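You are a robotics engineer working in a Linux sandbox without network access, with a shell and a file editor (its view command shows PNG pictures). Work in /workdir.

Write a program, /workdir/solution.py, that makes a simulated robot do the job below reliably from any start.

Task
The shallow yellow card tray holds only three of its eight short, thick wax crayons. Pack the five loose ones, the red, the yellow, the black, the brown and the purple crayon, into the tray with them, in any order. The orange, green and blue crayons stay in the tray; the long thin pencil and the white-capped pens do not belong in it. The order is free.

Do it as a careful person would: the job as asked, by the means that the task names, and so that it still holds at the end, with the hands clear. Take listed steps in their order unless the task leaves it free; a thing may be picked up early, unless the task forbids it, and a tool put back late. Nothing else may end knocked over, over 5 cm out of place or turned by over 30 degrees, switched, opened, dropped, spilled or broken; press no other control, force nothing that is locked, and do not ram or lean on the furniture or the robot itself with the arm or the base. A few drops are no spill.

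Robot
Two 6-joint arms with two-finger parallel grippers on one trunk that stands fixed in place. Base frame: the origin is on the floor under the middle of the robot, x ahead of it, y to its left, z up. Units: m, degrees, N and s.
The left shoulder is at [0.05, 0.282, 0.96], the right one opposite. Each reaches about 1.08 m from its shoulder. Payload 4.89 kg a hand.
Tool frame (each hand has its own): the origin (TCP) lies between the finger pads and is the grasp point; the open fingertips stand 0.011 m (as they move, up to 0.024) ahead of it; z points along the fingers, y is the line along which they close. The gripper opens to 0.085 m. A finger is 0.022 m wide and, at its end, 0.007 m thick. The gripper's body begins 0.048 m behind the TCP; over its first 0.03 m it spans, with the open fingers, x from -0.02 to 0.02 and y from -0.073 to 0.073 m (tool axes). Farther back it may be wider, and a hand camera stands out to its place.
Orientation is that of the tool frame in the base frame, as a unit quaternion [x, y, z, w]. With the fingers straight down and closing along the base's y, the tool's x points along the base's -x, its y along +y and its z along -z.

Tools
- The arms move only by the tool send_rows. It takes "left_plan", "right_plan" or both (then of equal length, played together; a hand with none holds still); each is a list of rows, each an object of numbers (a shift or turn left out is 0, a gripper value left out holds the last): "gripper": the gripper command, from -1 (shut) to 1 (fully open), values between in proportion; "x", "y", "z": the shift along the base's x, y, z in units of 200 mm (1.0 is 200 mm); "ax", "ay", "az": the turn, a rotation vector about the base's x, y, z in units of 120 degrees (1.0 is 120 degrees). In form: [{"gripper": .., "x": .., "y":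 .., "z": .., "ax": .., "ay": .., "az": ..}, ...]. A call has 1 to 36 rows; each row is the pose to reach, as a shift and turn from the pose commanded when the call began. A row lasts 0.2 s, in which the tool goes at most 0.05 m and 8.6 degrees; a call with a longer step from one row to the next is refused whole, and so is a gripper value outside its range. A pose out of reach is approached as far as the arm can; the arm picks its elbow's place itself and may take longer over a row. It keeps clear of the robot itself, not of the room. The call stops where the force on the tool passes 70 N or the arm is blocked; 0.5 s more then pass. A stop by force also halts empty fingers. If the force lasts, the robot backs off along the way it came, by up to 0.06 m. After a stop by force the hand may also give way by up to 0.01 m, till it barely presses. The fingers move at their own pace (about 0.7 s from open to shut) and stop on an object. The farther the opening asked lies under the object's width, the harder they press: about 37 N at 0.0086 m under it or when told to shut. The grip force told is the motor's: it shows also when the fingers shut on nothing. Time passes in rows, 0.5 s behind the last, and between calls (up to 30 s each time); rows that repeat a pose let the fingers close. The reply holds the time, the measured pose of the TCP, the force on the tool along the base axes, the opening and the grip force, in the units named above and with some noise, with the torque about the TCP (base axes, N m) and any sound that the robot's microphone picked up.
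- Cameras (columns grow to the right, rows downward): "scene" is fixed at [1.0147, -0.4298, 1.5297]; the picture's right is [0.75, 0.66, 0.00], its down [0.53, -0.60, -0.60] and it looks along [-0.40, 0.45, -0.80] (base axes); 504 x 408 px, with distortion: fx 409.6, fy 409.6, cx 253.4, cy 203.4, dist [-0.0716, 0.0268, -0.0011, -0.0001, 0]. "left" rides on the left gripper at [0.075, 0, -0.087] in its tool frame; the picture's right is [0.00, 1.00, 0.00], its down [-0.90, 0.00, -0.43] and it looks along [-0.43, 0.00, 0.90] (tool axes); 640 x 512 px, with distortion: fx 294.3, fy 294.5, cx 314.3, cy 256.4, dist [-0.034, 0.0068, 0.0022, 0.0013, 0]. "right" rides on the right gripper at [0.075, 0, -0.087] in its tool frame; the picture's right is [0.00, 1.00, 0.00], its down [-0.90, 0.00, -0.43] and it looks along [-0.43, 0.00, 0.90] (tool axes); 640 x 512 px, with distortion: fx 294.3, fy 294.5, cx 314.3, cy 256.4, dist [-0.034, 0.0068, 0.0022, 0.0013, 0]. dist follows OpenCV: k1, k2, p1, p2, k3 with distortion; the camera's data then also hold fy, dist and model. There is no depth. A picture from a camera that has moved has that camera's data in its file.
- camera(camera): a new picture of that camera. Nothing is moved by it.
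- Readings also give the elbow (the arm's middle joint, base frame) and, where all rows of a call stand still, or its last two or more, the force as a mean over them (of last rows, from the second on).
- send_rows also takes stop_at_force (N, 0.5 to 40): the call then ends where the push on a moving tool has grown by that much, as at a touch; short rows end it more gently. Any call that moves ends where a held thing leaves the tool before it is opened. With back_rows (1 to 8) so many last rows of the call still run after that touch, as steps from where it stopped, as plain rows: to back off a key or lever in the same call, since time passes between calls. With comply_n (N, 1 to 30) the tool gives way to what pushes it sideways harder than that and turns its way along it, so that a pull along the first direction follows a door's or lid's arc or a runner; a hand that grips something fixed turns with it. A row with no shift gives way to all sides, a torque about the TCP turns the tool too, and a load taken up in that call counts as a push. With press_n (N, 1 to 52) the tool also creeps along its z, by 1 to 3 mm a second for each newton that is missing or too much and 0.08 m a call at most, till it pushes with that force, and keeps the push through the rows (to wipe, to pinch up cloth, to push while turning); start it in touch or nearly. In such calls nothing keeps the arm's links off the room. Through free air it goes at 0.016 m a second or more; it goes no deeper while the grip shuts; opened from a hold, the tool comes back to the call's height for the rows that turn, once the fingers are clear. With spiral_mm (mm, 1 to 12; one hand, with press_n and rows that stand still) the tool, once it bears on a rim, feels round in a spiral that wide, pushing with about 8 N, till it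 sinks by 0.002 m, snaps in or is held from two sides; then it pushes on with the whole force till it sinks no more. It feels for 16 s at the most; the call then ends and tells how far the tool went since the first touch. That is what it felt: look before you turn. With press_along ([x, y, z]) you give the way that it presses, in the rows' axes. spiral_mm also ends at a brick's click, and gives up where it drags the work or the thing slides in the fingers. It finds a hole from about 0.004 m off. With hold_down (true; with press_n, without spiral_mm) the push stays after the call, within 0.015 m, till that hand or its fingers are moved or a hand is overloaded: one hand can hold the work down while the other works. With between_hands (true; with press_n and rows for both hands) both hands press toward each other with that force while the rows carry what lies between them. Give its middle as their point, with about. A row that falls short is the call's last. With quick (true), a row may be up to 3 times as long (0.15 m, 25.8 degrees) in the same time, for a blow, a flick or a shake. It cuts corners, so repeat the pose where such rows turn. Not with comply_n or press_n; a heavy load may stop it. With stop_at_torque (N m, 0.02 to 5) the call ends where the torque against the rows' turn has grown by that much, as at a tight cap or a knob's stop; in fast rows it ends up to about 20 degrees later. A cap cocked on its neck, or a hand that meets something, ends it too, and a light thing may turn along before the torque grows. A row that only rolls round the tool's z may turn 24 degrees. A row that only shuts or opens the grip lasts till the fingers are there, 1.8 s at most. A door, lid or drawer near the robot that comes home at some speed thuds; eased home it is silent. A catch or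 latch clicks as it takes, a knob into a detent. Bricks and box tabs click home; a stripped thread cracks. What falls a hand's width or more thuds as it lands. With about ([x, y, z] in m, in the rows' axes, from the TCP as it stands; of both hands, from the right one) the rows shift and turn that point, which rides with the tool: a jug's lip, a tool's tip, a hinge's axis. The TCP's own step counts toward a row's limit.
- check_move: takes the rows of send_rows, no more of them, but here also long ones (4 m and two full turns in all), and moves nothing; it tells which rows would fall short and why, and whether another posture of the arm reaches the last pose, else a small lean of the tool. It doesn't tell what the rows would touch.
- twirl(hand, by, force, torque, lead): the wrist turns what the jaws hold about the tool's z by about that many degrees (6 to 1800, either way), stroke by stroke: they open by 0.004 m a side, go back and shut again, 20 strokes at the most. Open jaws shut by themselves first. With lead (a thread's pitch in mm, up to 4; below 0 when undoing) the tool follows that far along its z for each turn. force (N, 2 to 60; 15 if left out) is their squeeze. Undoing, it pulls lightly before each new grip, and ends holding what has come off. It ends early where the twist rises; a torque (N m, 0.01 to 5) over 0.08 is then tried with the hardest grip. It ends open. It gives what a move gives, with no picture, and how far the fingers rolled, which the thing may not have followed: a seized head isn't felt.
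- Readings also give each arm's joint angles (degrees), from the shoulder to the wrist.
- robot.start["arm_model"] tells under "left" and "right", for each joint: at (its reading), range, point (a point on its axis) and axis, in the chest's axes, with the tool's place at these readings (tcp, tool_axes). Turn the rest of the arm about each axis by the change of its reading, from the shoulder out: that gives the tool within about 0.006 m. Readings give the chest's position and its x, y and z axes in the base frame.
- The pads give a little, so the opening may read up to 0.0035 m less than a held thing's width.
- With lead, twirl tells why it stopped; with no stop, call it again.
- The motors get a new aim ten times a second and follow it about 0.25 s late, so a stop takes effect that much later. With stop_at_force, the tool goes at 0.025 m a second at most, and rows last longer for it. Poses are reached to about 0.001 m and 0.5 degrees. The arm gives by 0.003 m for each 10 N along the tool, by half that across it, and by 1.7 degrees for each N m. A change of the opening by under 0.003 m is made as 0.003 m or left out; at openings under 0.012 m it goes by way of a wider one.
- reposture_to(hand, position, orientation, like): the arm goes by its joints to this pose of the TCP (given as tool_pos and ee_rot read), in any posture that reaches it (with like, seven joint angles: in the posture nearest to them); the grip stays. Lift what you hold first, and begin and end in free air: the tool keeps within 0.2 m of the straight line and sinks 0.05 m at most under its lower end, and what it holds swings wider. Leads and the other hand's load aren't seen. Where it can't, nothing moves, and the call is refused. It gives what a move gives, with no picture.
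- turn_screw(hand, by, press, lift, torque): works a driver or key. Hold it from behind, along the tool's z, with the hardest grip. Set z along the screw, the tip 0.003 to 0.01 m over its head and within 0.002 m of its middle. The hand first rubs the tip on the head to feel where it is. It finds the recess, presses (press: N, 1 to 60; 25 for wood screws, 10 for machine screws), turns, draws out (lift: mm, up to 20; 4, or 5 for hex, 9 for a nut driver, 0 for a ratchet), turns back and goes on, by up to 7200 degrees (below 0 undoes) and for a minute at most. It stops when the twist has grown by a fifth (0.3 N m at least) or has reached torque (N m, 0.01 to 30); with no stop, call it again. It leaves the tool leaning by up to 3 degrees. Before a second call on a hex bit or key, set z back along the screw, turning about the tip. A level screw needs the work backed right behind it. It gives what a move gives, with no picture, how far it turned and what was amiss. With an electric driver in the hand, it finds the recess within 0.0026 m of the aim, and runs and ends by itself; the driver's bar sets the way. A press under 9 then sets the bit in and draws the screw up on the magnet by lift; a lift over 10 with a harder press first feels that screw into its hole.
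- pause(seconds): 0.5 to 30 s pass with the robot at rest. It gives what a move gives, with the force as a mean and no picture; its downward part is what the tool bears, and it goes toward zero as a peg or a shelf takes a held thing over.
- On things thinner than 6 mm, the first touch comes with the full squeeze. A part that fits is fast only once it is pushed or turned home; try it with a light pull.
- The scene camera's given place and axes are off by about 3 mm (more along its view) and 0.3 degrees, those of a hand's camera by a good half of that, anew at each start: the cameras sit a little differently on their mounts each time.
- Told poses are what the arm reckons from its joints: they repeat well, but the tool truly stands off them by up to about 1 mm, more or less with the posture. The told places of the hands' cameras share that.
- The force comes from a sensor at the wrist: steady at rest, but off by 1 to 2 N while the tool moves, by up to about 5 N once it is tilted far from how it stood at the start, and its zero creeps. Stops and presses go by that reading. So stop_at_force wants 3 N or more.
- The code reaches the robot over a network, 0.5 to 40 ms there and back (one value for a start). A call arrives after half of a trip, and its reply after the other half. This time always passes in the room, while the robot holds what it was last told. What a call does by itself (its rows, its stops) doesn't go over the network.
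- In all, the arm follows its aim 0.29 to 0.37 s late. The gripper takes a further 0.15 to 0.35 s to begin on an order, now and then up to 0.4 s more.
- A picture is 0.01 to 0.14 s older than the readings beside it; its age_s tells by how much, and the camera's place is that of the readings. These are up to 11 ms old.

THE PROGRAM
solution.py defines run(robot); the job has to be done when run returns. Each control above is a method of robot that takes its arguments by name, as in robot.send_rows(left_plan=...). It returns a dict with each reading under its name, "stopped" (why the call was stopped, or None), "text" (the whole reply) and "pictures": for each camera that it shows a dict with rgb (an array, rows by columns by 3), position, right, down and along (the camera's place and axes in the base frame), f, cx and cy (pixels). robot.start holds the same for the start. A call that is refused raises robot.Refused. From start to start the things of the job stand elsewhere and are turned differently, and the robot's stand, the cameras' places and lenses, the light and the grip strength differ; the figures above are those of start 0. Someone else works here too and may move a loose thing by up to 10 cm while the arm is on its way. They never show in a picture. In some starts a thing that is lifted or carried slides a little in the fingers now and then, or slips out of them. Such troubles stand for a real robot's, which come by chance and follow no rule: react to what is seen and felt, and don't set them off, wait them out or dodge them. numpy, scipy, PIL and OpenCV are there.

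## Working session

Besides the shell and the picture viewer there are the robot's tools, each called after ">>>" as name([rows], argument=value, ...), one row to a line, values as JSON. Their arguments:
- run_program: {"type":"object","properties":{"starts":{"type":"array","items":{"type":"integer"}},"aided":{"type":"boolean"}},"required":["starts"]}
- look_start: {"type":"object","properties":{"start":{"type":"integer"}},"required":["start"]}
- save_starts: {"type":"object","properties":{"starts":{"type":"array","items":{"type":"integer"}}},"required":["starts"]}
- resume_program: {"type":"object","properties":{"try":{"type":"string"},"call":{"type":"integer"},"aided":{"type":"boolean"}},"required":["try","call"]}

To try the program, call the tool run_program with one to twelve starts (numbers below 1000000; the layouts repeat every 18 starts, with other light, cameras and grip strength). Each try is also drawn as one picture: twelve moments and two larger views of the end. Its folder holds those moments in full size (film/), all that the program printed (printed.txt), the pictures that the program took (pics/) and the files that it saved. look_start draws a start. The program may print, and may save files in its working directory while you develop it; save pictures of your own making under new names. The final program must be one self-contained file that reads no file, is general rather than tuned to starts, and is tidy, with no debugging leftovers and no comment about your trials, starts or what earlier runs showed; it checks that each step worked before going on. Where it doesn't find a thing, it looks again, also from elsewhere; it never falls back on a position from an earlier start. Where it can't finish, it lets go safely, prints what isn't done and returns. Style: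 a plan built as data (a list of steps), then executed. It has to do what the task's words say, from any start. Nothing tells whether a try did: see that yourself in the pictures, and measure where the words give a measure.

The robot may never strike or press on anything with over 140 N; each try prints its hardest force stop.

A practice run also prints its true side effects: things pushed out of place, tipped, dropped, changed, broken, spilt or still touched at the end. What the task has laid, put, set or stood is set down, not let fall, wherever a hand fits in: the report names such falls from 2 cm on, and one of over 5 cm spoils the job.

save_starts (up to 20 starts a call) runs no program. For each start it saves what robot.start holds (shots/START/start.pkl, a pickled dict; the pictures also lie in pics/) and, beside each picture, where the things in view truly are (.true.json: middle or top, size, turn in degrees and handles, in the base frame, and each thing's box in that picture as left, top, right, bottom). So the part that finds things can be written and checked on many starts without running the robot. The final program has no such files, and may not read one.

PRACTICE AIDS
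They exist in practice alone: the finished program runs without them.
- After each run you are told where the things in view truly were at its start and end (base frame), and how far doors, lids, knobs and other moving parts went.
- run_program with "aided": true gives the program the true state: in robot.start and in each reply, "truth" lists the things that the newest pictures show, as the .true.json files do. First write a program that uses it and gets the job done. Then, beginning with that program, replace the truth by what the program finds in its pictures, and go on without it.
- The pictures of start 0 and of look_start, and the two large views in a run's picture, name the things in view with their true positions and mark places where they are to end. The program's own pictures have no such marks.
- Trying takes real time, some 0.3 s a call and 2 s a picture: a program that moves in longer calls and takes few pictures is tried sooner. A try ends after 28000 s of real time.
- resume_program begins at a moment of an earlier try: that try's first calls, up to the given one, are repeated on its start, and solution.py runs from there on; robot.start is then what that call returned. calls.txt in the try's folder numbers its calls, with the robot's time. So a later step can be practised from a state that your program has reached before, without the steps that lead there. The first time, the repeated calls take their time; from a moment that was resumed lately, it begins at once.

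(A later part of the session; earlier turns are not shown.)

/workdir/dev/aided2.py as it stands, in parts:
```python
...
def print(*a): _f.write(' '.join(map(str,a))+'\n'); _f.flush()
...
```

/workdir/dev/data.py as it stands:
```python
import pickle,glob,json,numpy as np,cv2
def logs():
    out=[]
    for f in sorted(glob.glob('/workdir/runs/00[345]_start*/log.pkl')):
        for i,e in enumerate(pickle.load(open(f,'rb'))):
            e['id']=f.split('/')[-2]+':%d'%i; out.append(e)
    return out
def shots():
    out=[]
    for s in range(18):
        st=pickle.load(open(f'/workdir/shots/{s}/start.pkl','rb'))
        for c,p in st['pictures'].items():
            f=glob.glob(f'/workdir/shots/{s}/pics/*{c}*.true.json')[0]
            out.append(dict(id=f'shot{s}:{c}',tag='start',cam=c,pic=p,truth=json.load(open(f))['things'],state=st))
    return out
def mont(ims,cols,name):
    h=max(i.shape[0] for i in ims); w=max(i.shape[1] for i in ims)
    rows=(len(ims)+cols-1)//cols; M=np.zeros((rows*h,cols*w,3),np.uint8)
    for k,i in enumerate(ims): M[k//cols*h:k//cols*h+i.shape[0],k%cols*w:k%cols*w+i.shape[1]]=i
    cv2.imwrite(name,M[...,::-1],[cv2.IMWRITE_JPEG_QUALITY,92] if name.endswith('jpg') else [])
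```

View /workdir/dev/m.jpg

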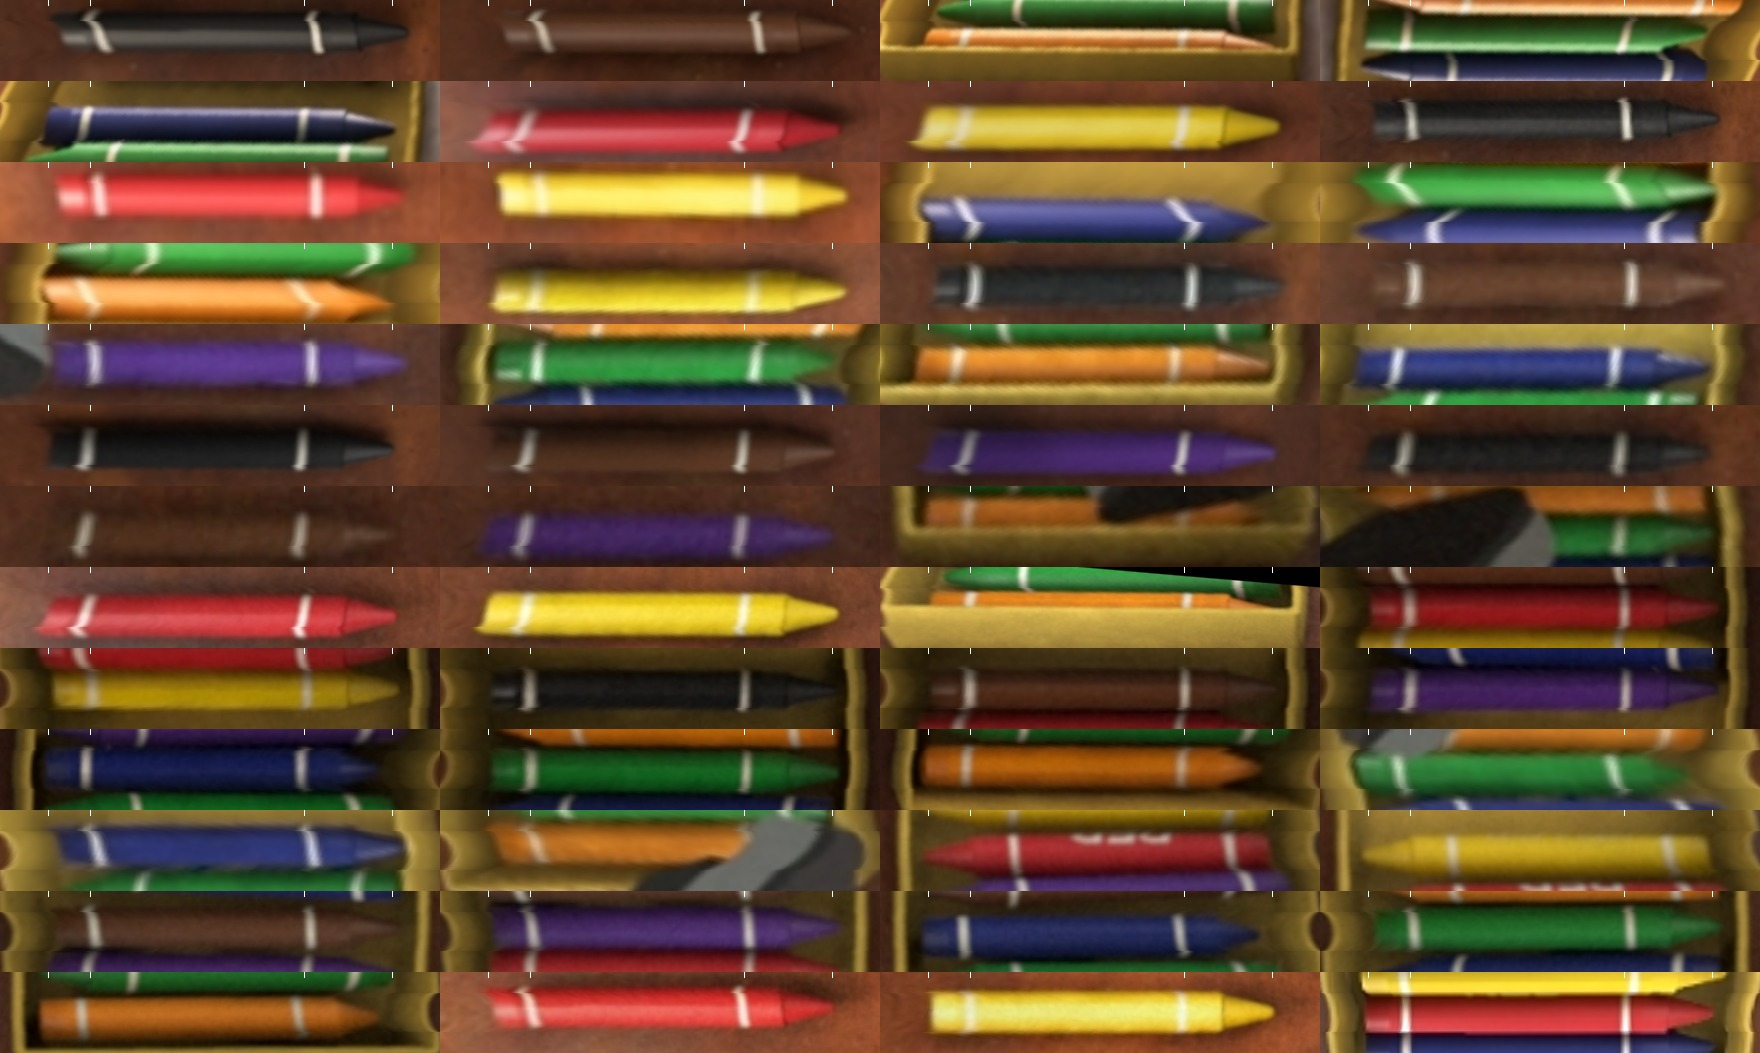

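```bash
cd /workdir/dev; cat > vis.py <<'E'
from dataclasses import dataclass
import cv2
import numpy as np
from scipy.optimize import least_squares
from scipy.spatial import cKDTree
from scipy.spatial.transform import Rotation

MM = 0.001
UP = np.array([0.0, 0.0, 1.0])
TRAY_OUTER = np.array([65.5, 48.5]) * MM
TRAY_RIM = 18 * MM

def heading(yaw):
    a = np.radians(yaw)
    return np.array([np.cos(a), np.sin(a), 0.0])

def unit(v):
    return v / np.linalg.norm(v, axis=-1, keepdims=True)

def finger_reach(width):
    return np.interp(width, [0.01, 0.025, 0.04, 0.06, 0.085], [0.0242, 0.024, 0.0226, 0.019, 0.011])

class View:
    def __init__(self, picture, tool=None):
        self.rgb = cv2.GaussianBlur(np.asarray(picture["rgb"], np.float32), (0, 0), 0.6)
        self.eye = np.array(picture["position"], float)
        self.axes = np.array([picture["right"], picture["down"], picture["along"]], float)
        self.lens = np.array([[picture["f"], 0, picture["cx"]], [0, picture.get("fy", picture["f"]), picture["cy"]], [0, 0, 1.0]])
        self.dist = np.array(picture.get("dist", [0.0] * 5), float)
        self.free = np.zeros(self.rgb.shape[:2], np.uint8)
        self.free[2:-2, 2:-2] = 1
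        if tool:
            self._hide_gripper(*tool)

    def _hide_gripper(self, tcp, turn, width):
        half, tip = width / 2 / MM, finger_reach(width) / MM
        parts = [[(x, y, z) for x in (-20, 20) for y in (-45, 45) for z in (-46, -65)]]
        for side in (-1, 1):
            pad = [(x, side * y, z) for x in (-11, 12) for y, z in ((half, tip + 2), (half + 9, tip + 2), (half + 15, tip - 8), (half, tip - 38), (half + 20, tip - 38))]
            link = [(x, side * y, z) for x in (-14, 15) for y, z in ((half + 2, tip - 35), (half + 28, tip - 30), (half / 3 + 66, -50), (8, -60))]
            parts += [pad, link]
        hidden = np.zeros_like(self.free)
        for part in parts:
            corners = self.project(tcp + turn.apply(np.array(part) * MM))
            cv2.fillConvexPoly(hidden, cv2.convexHull(corners.astype(np.int32)), 1)
        self.free[cv2.dilate(hidden, np.ones((5, 9), np.uint8)) > 0] = 0

    def project(self, points):
        local = (points - self.eye) @ self.axes.T
        x, y = (np.clip(local[..., i] / np.maximum(local[..., 2], MM), -1.7, 1.7) for i in (0, 1))
        k1, k2, p1, p2, k3 = self.dist
        r = x * x + y * y
        gain = 1 + r * (k1 + r * (k2 + r * k3))
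        bent = np.stack([x * gain + 2 * p1 * x * y + p2 * (r + 2 * x * x), y * gain + 2 * p2 * x * y + p1 * (r + 2 * y * y)], -1)
        return bent * self.lens.diagonal()[:2] + self.lens[:2, 2]

    def rays(self, pixels):
        flat = cv2.undistortPoints(np.array(pixels, float).reshape(-1, 1, 2), self.lens, self.dist)[:, 0]
        return np.c_[flat, np.ones(len(flat))] @ self.axes

    def sample(self, points, image=None):
        image = self.rgb if image is None else image
        return cv2.remap(image, self.project(points).astype(np.float32), None, cv2.INTER_LINEAR)

def yellow_outlines(view):
    r, g, b = np.moveaxis(cv2.GaussianBlur(view.rgb, (0, 0), 0.6), -1, 0)
    yellow = (g - 0.45 * r - 0.55 * b > 0.14 * (g + 15)) & (r > 0.85 * g) & (view.free > 0)
    clear = cv2.erode(view.free, np.ones((5, 5), np.uint8)) > 0
    contours = cv2.findContours(yellow.astype(np.uint8), cv2.RETR_EXTERNAL, cv2.CHAIN_APPROX_NONE)[0]
    out=[]
    for c in sorted(contours, key=cv2.contourArea)[::-1][:4]:
        pixels = c[:, 0][clear[c[:, 0, 1], c[:, 0, 0]]]
        if cv2.contourArea(c) > 400 and len(pixels)>40:
            rays = view.rays(pixels)
            if (rays[:,2]<-0.2).all(): out.append(rays / -rays[:, 2:])
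    return out

def tray_misfit(pose, eye, rays):
    x, y, yaw, z = pose
    drops = eye[2] - z - np.linspace(0, TRAY_RIM, 4)
    points = eye + drops[:, None, None] * rays - [x, y, 0]
    local = points @ np.array([heading(yaw), heading(yaw + 90)]).T
    return (np.abs(local) - TRAY_OUTER).max(-1).min(0)
E
cat > t2.py <<'E'
from data import *; from vis import *
L=logs()+shots(); import random; random.seed(2)
def mk(e):
    c=e['cam']; st=e['state']
    return View(e['pic'],None if c=='scene' else (np.array(st[c+'_tool_pos']),Rotation.from_quat(st[c+'_ee_rot']),st[c+'_width']))
if __name__=='__main__':
  ims=[]
  for tag in('survey','hover','over','over','laid','tray','pushed','start','start'):
    e=random.choice([e for e in L if e['tag']==tag]); v=mk(e); im=e['pic']['rgb'].copy()
    cv2.drawContours(im,cv2.findContours(v.free,cv2.RETR_LIST,cv2.CHAIN_APPROX_NONE)[0],-1,(0,255,255),1)
    for r in yellow_outlines(v):
        px=np.round(v.project(v.eye+r*0.2)).astype(int); im[px[:,1],px[:,0]]=(255,0,255)
    ims.append(im)
  mont(ims,3,'m.jpg')
E
python t2.py
```

```text
(no output)
```

View /workdir/dev/m.jpg

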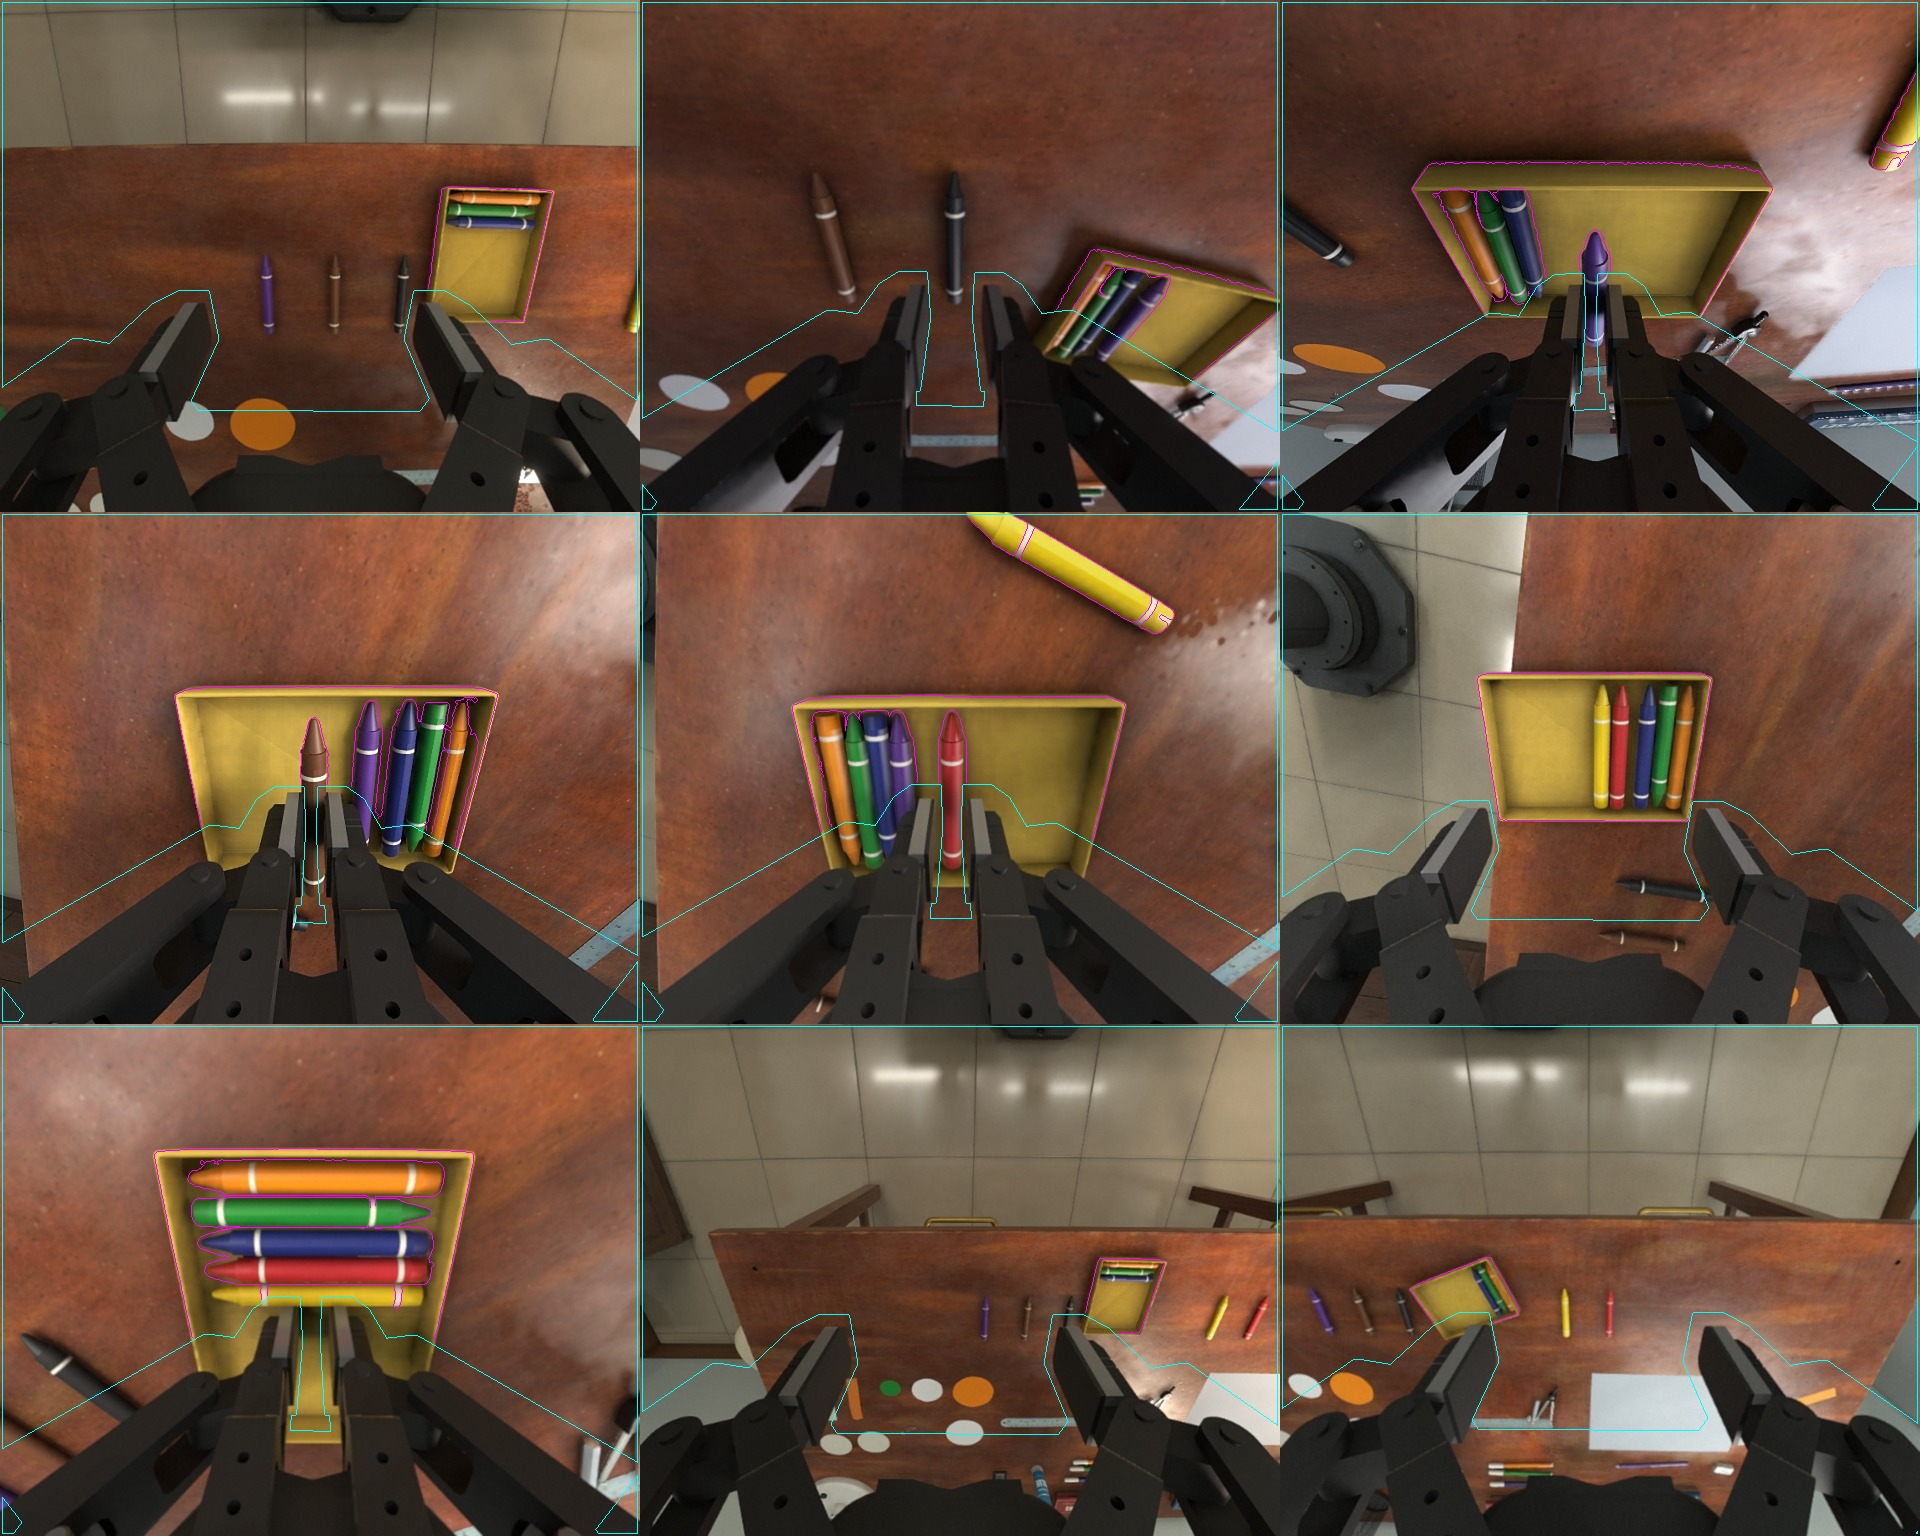

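```bash
cd /workdir/dev; python - <<'E'
s=open('vis.py').read()
s=s.replace("for y in (-45, 45) for z in (-46, -65)]]","for y in (-40, 40) for z in (-54, -65)]]")
s=s.replace("for x in (-11, 12) for y, z in ((half, tip + 2), (half + 9, tip + 2), (half + 15, tip - 8), (half, tip - 38), (half + 20, tip - 38))]","for x in (-11, 11) for y, z in ((half, tip), (half + 7, tip), (half + 12, tip - 7), (half, tip - 38), (half + 15, tip - 38))]")
s=s.replace("for x in (-14, 15) for y, z in ((half + 2, tip - 35), (half + 28, tip - 30), (half / 3 + 66, -50), (8, -60))]","for x in (-14, 14) for y, z in ((half + 2, tip - 42), (half + 28, tip - 42), (half / 3 + 60, -62), (8, -62))]")
s=s[:s.index('def yellow_outlines')]+'''
def yellow_outlines(view):
    """Rays, scaled to a drop of 1 m, through the outer edge of each big yellow patch."""
    r, g, b = np.moveaxis(cv2.GaussianBlur(view.rgb, (0, 0), 0.6), -1, 0)
    yellow = (g - 0.45 * r - 0.55 * b > 0.14 * (g + 15)) & (r > 0.85 * g) & (view.free > 0)
    clear = cv2.erode(view.free, np.ones((5, 5), np.uint8)) > 0
    contours = cv2.findContours(yellow.astype(np.uint8), cv2.RETR_EXTERNAL, cv2.CHAIN_APPROX_NONE)[0]
    for contour in sorted(contours, key=cv2.contourArea)[::-1][:3]:
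        hull = cv2.convexHull(contour)
        pixels = [p for p in contour[:, 0].tolist() if clear[p[1], p[0]] and cv2.pointPolygonTest(hull, p, True) < 4]
        if len(pixels) > 80:
            rays = view.rays(pixels)
            if rays[:, 2].max() < -0.2:
                yield rays / -rays[:, 2:]

def tray_misfit(x, y, yaw, table, eye, rays):
    """By how much each ray passes outside the tray's silhouette (m)."""
    drops = eye[2] - table - np.linspace(0, TRAY_RIM, 4)
    points = eye + drops[:, None, None] * rays - [x, y, 0]
    local = points @ np.array([heading(yaw), heading(yaw + 90)]).T
    return (np.abs(local) - TRAY_OUTER).max(-1).min(0)

def find_tray(view, table, free=False):
    best=None
    for rays in yellow_outlines(view):
        ground = view.eye + (view.eye[2] - table - TRAY_RIM / 2) * rays
        middle, size, turn = cv2.minAreaRect(ground[:, :2].astype(np.float32))
        if max(size) < 0.08: continue
        grain = (view.eye[2] - table) / view.lens[0,0]
        for yaw in (turn, turn + 90):
            pose = [*middle, yaw] + ([table] if free else [])
            for scale in (10*MM, 3 * MM, 1.5*grain):
                pose = least_squares(lambda p: tray_misfit(*p, *([] if free else [table]), view.eye, rays), pose, loss="cauchy", f_scale=scale, x_scale=[MM, MM, 1, MM][:len(pose)], max_nfev=25).x
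            res=tray_misfit(*pose, *([] if free else [table]), view.eye, rays)
            good = np.abs(res) < max(2.5*MM, 2*grain)
            local=(ground[good]-[*pose[:2],0])@ np.array([heading(pose[2]), heading(pose[2] + 90)]).T/TRAY_OUTER
            cover=len(set((np.arctan2(local[:,1],local[:,0])*36/np.pi//1).tolist()))/72
            if best is None or cover>best[0]: best=(cover,good.mean(),pose,np.median(res))
    return best
'''
open('vis.py','w').write(s)
E
cat > t3.py <<'E'
from t2 import *
import time,collections
R=collections.defaultdict(list); t0=time.time()
for e in L:
    o=[o for o in e['truth'] if o['name']=='crayon tray inside']
    if e['tag'] in('held','laid','pushed'): continue
    v=mk(e); f=find_tray(v,0.76)
    if not o or f is None:
        if o or f: R[e['tag']+'_x'].append((e['id'],bool(o),f and round(f[0],2)))
        continue
    o=o[0]; d=(f[2][:2]-o['top'][:2])*1000; dy=(f[2][2]-o['yaw']+90)%180-90
    g=find_tray(v,0.75,True)
    R[e['tag']+('S' if e['cam']=='scene' else '')].append((e['id'],f[0],f[1],*d,dy,f[3]*1000,(g[2][3]-0.76)*1000))
print(time.time()-t0)
for k,v in R.items():
    if k.endswith('_x'): print(k,len(v),v[:6]); continue
    A=np.array([x[1:] for x in v]); ok=A[:,0]>0.55
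    print(k,len(A),ok.sum(),'cover min',A[:,0].min().round(2),'mean',A[ok].mean(0).round(2),'sd',A[ok].std(0).round(2),'max',np.abs(A[ok]).max(0,initial=0).round(1))
    bad=[(x[0],)+tuple(np.round(x[1:],2)) for x in v if (np.hypot(x[3],x[4])>6 or abs(x[5])>3) and x[1]>0.4]
    for b in bad[:5]: print('    ',*b)
E
python t3.py 2>&1 | grep -v -i warn; python t2.py
```

```text
50.19880485534668
survey 44 44 cover min 0.58 mean [ 0.77  0.99 -0.98  0.18 -0.02 -0.15  5.58] sd [1.000e-01 2.000e-02 1.710e+00 1.820e+00 3.600e-01 4.300e-01 4.331e+01] max [  1.    1.    4.3   4.9   0.9   1.3 289. ]
     004_start3:0 0.76 0.98 -4.34 -4.89 -0.7 -1.27 -7.61
hover 101 36 cover min 0.15 mean [ 0.66  0.95 -0.47  0.8  -0.06 -0.11 -4.56] sd [ 0.09  0.06  1.65  1.88  0.74  0.38 13.48] max [ 0.9  1.   3.8  5.3  3.2  1.1 50.7]
     003_start17:2 0.65 0.8 -3.83 5.34 1.98 -1.08 -3.74
     003_start17:7 0.46 0.91 -5.33 6.17 0.4 0.0 -6.97
     003_start6:12 0.5 0.74 1.78 7.22 2.03 -0.86 -4.1
     003_start7:2 0.4 0.87 18.83 13.82 89.66 0.04 -6.62
     004_start3:14 0.44 0.71 -2.35 -7.28 -1.25 -0.48 -52.23
over 110 92 cover min 0.5 mean [ 0.72  0.94 -0.07  0.85 -0.04  0.12 11.18] sd [ 0.08  0.08  1.73  1.61  0.31  0.18 32.65] max [  0.9   1.    3.9   4.5   0.7   0.4 142. ]
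tray 110 108 cover min 0.53 mean [ 0.92  0.95 -0.59  0.58  0.01  0.28  1.33] sd [0.1  0.09 1.31 1.8  0.32 0.43 1.96] max [1.  1.  3.6 4.4 0.8 1.  5.2]
endS 20 12 cover min 0.24 mean [  0.86   0.84   0.92  -0.38   0.23  -1.27 -17.85] sd [ 0.17  0.13  2.6   3.01  1.09  0.56 12.09] max [ 1.   1.   4.9  5.1  2.3  2.  45.9]
     004_start3:32 0.53 0.52 0.91 6.93 -0.58 -2.27 -68.4
     005_start1:31 0.44 0.61 -4.27 -4.99 -2.37 -2.37 -46.21
     005_start10:31 0.64 0.65 4.93 -3.94 2.06 -1.83 -25.88
     005_start2:31 0.54 0.61 -0.58 7.48 1.51 -1.46 -41.29
hover_x 9 [('003_start5:2', True, None), ('004_start14:2', True, None), ('004_start14:26', True, None), ('004_start3:2', True, None), ('004_start8:2', True, None), ('005_start13:14', True, None)]
end_x 2 [('003_start6:27', True, None), ('004_start6:32', True, None)]
startS 18 18 cover min 0.56 mean [  0.77   0.77   0.4    0.64   0.44  -1.56 -31.46] sd [ 0.17  0.15  2.84  4.72  1.42  0.58 24.96] max [  1.    1.    8.1  14.1   3.8   2.4 116.1]
     shot2:scene 0.56 0.58 -0.6 7.01 3.03 -2.35 -42.28
     shot3:scene 0.56 0.57 1.28 6.83 -0.91 -2.16 -49.33
     shot6:scene 0.57 0.62 8.08 14.12 -3.79 -2.31 -116.08
start 34 11 cover min 0.24 mean [ 0.76  0.87 -0.59  0.1   0.09 -0.73 -7.16] sd [0.14 0.15 1.7  2.22 0.59 0.7  6.47] max [ 1.   1.   3.5  3.4  1.5  2.2 18.1]
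     shot2:right 0.49 0.79 -3.91 -4.82 0.26 -0.49 -12.9
     shot3:left 0.47 0.82 -4.98 -8.7 -0.38 -0.07 -30.45
     shot8:right 0.4 0.94 19.51 13.63 89.32 -0.05 -78.45
start_x 2 [('shot10:right', True, None), ('shot17:right', True, None)]
```

View /workdir/dev/m.jpg

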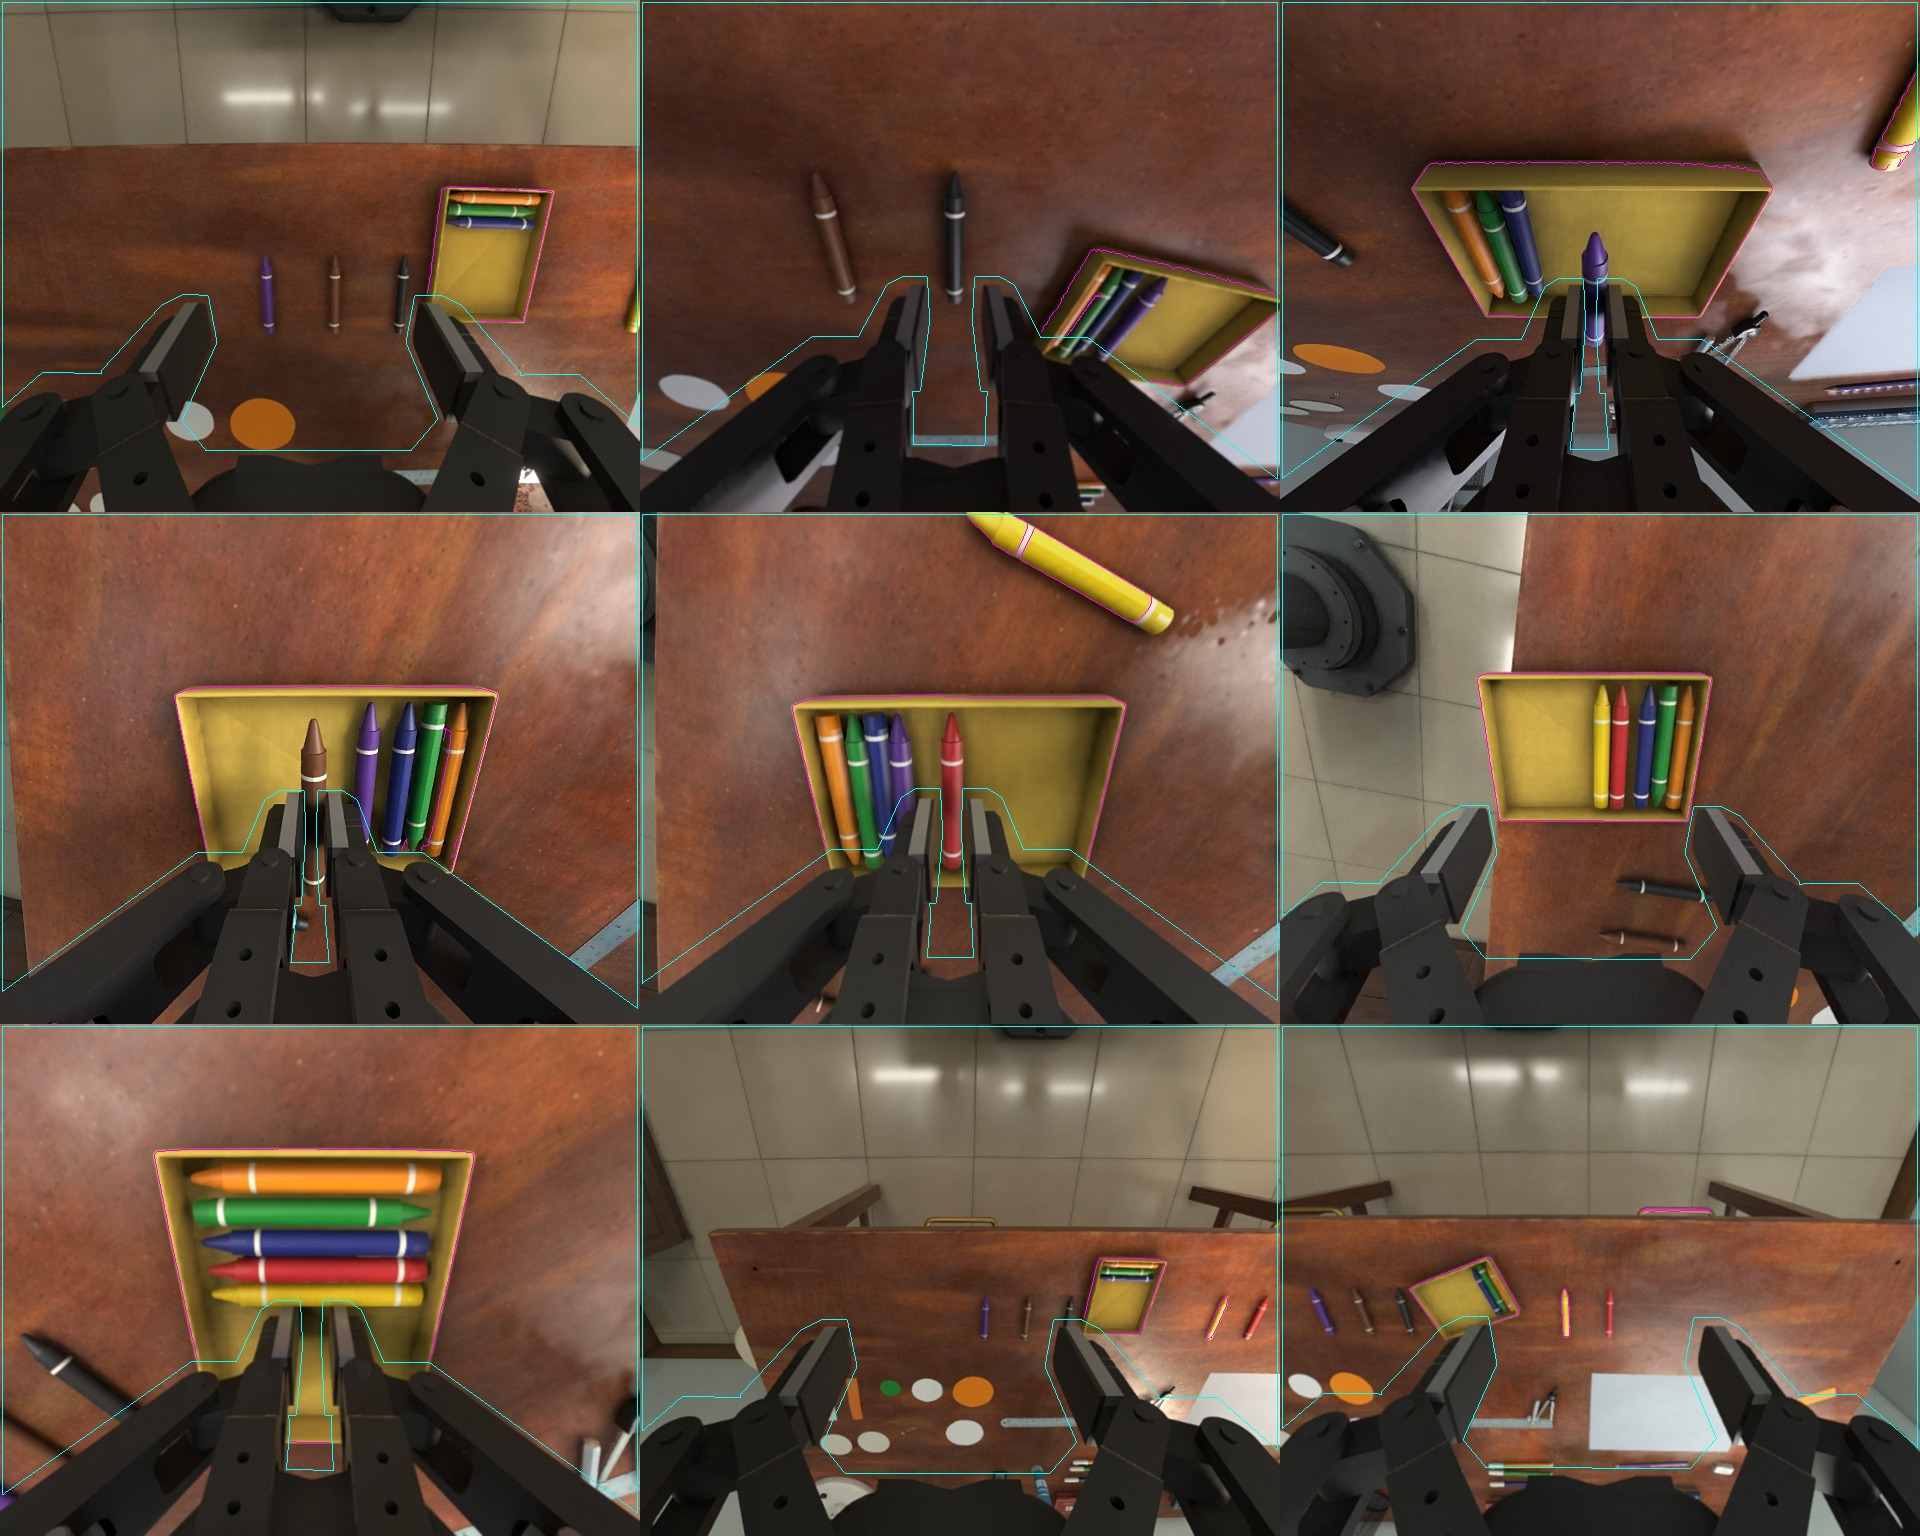

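```bash
cd /workdir/dev; cat > t4.py <<'E'
from t2 import *
ims=[]
ids=['shot2:scene','shot3:scene','shot6:scene','004_start3:0','003_start17:2','003_start6:12']
T=[(find_tray(mk(e),0.76)[0],e['id']) for e in L if e['tag']=='tray']; T.sort(); print(T[:8]); ids+=[T[0][1],T[2][1],T[4][1]]
for i in ids:
    e=[e for e in L if e['id']==i][0]; v=mk(e); o=[o for o in e['truth'] if o['name']=='crayon tray inside'][0]
    im=e['pic']['rgb'].copy()
    r,g,b=np.moveaxis(cv2.GaussianBlur(v.rgb,(0,0),0.6),-1,0); Y=(g-0.45*r-0.55*b)/(g+15)
    Y=cv2.applyColorMap(np.clip(Y*400+72,0,255).astype(np.uint8),cv2.COLORMAP_TURBO)[...,::-1]
    for r in yellow_outlines(v):
        px=np.round(v.project(v.eye+r*0.2)).astype(int); im[px[:,1],px[:,0]]=(255,0,255)
    c=v.project(np.array(o['top'])); n=0.1/np.linalg.norm(v.eye-o['top'])*v.lens[0,0]*2
    f=lambda I:cv2.resize(cv2.getRectSubPix(np.ascontiguousarray(I),(int(n),int(n)),tuple(c)),(310,310))
    ims+=[f(im),f(Y)]
mont(ims,6,'m.jpg')
E
python t4.py
```

```text
[(0.5277777777777778, '005_start12:19'), (0.5416666666666666, '005_start12:25'), (0.6388888888888888, '005_start16:19'), (0.6527777777777778, '005_start16:25'), (0.7222222222222222, '004_start9:31'), (0.7361111111111112, '005_start27:30'), (0.75, '003_start6:21'), (0.75, '003_start6:6')]
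```

View /workdir/dev/m.jpg

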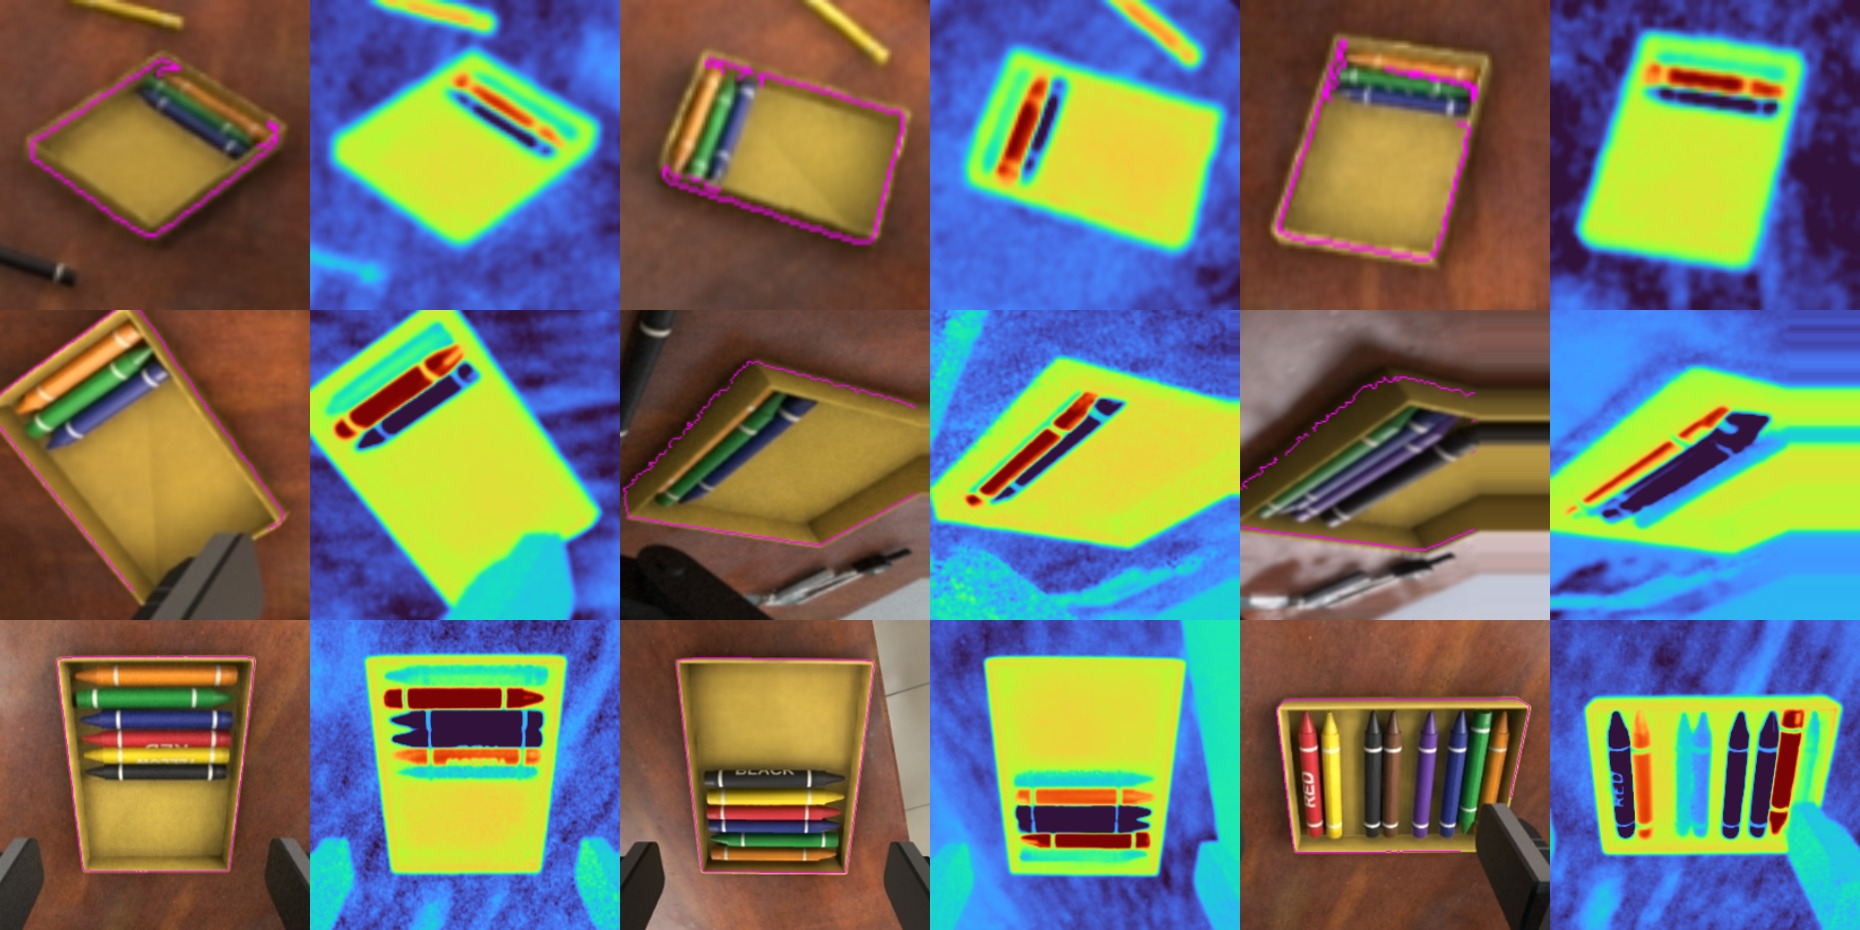

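```bash
cd /workdir/dev; cat > t5.py <<'E'
from t2 import *
import collections
R=collections.defaultdict(list)
for e in L:
    if e['tag'] not in('start','survey','end'): continue
    o=[o for o in e['truth'] if o['name']=='crayon tray inside']
    if not o: continue
    o=o[0]; v=mk(e); r,g,b=np.moveaxis(cv2.GaussianBlur(v.rgb,(0,0),0.6),-1,0); Y=((g-0.45*r-0.55*b)/(g+15)).astype(np.float32)
    c=np.array(o['top']); P=np.array([[c+heading(o['yaw'])*u+heading(o['yaw']+90)*w for u in np.linspace(0,.04,5) for w in np.linspace(-.03,.03,5)]])
    ok=v.sample(P,v.free)[0]>0
    if ok.sum()<10: continue
    t=np.median(v.sample(P,Y)[0][ok]); rg=np.median(v.sample(P,r/g)[0][ok])
    tiles=np.percentile(Y[20:90,100:540],75) if e['cam']!='scene' else np.nan
    P=np.array([[[x,y,.76] for x in np.linspace(.72,.85,20) for y in np.linspace(-.35,.35,60)]]); ok=v.sample(P,v.free)[0]>0
    R['s' if e['cam']=='scene' else 'h'].append((t,tiles,np.median(v.sample(P,Y)[0][ok]),rg,t-tiles))
for k,A in R.items(): print(k,len(A)); print(np.percentile(A,[0,5,50,95,100],axis=0).round(3))
E
python t5.py
```

```text
h 69
[[ 0.182 -0.097 -0.151  1.131  0.139]
 [ 0.186 -0.051 -0.143  1.152  0.148]
 [ 0.207  0.045 -0.115  1.195  0.165]
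 [ 0.224  0.059 -0.089  1.265  0.268]
 [ 0.228  0.065 -0.07   1.279  0.301]]
s 40
[[-0.025    nan -0.159  0.785    nan]
 [-0.003    nan -0.12   1.       nan]
 [ 0.182    nan -0.097  1.217    nan]
 [ 0.223    nan -0.056  1.363    nan]
 [ 0.229    nan -0.044  1.423    nan]]
```

```bash
cd /workdir/dev; python - <<'E'
s=open('vis.py').read()
s=s.replace("""    yellow = (g - 0.45 * r - 0.55 * b > 0.14 * (g + 15)) & (r > 0.85 * g) & (view.free > 0)
""","""    yellowness = (g - 0.45 * r - 0.55 * b) / (g + 15) * (r > 0.85 * g) * view.free
    strong = yellowness[yellowness > 0.14]
    if strong.size < 500:
        return
    yellow = yellowness > np.clip(np.median(strong) - 0.1, 0.07, 0.14)
""")
open('vis.py','w').write(s)
E
cat > t6.py <<'E'
from t2 import *
from scipy.sparse import lil_matrix
D=[];keys={}
for e in L:
    if e['tag'] not in('survey','over','tray'): continue
    o=[o for o in e['truth'] if o['name']=='crayon tray inside'][0]; v=mk(e)
    best=None
    for r in yellow_outlines(v):
        res=tray_misfit(*o['top'][:2],o['yaw'],0.76,v.eye,r); g=np.abs(res)<0.007
        if best is None or g.sum()>len(best): best=r[g]
    k=keys.setdefault((e['id'].split(':')[0],e['cam']),len(keys))
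    st=e['state']; D.append((k,v.eye,best[::12],o,Rotation.from_quat(st[e['cam']+'_ee_rot']),e))
def res(p,d):
    k,eye,rays,o,R,e=d; At,Bt,Ab,Bb,H=p[:5]*MM; q=p[5+6*k:11+6*k]; eye=eye+R.apply(q[:3]*MM)
    rays=Rotation.from_rotvec(R.apply(q[3:]),degrees=True).apply(rays); rays=rays/-rays[:,2:]
    f=np.linspace(0,1,4); drops=eye[2]-0.76-f*H
    pts=eye+drops[:,None,None]*rays-o['top']; loc=pts@np.array([heading(o['yaw']),heading(o['yaw']+90)]).T
    size=np.stack([Ab+(At-Ab)*f,Bb+(Bt-Bb)*f],-1)[:,None]
    return (np.abs(loc)-size).max(-1).min(0)/MM
def F(p): return np.concatenate([res(p,d)*0.3 for d in D]+[(p[5:].reshape(-1,6)/[3,3,3,.3,.3,.3]).ravel()])
p=np.r_[65.5,48.5,65.5,48.5,18,np.zeros(6*len(keys))]
S=lil_matrix((len(F(p)),len(p))); i=0
for d in D: n=len(d[2]); S[i:i+n,:5]=1; S[i:i+n,5+6*d[0]:11+6*d[0]]=1; i+=n
for j in range(len(p)-5): S[i+j,5+j]=1
r=least_squares(F,p,jac_sparsity=S,loss='soft_l1',f_scale=0.3,max_nfev=40,diff_step=None); p=r.x
print(p[:5].round(2)); Q=p[5:].reshape(-1,6); print('mean',Q.mean(0).round(2),'sd',Q.std(0).round(2),'max',abs(Q).max(0).round(2))
print(np.median(np.abs(np.concatenate([res(p,d) for d in D]))))
pickle.dump({k:Q[i] for k,i in keys.items()},open('camerr.pkl','wb'))
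E
time python t6.py
```

```text
[67.63 50.2  66.58 49.3  16.55]
mean [-0.55 -1.17  0.49 -0.09 -0.05 -0.  ] sd [1.54 1.08 1.75 0.15 0.15 0.16] max [3.6  3.54 4.11 0.43 0.46 0.47]
0.2933239795484127
real	0m8.270s
user	0m10.309s
sys	0m0.589s
```

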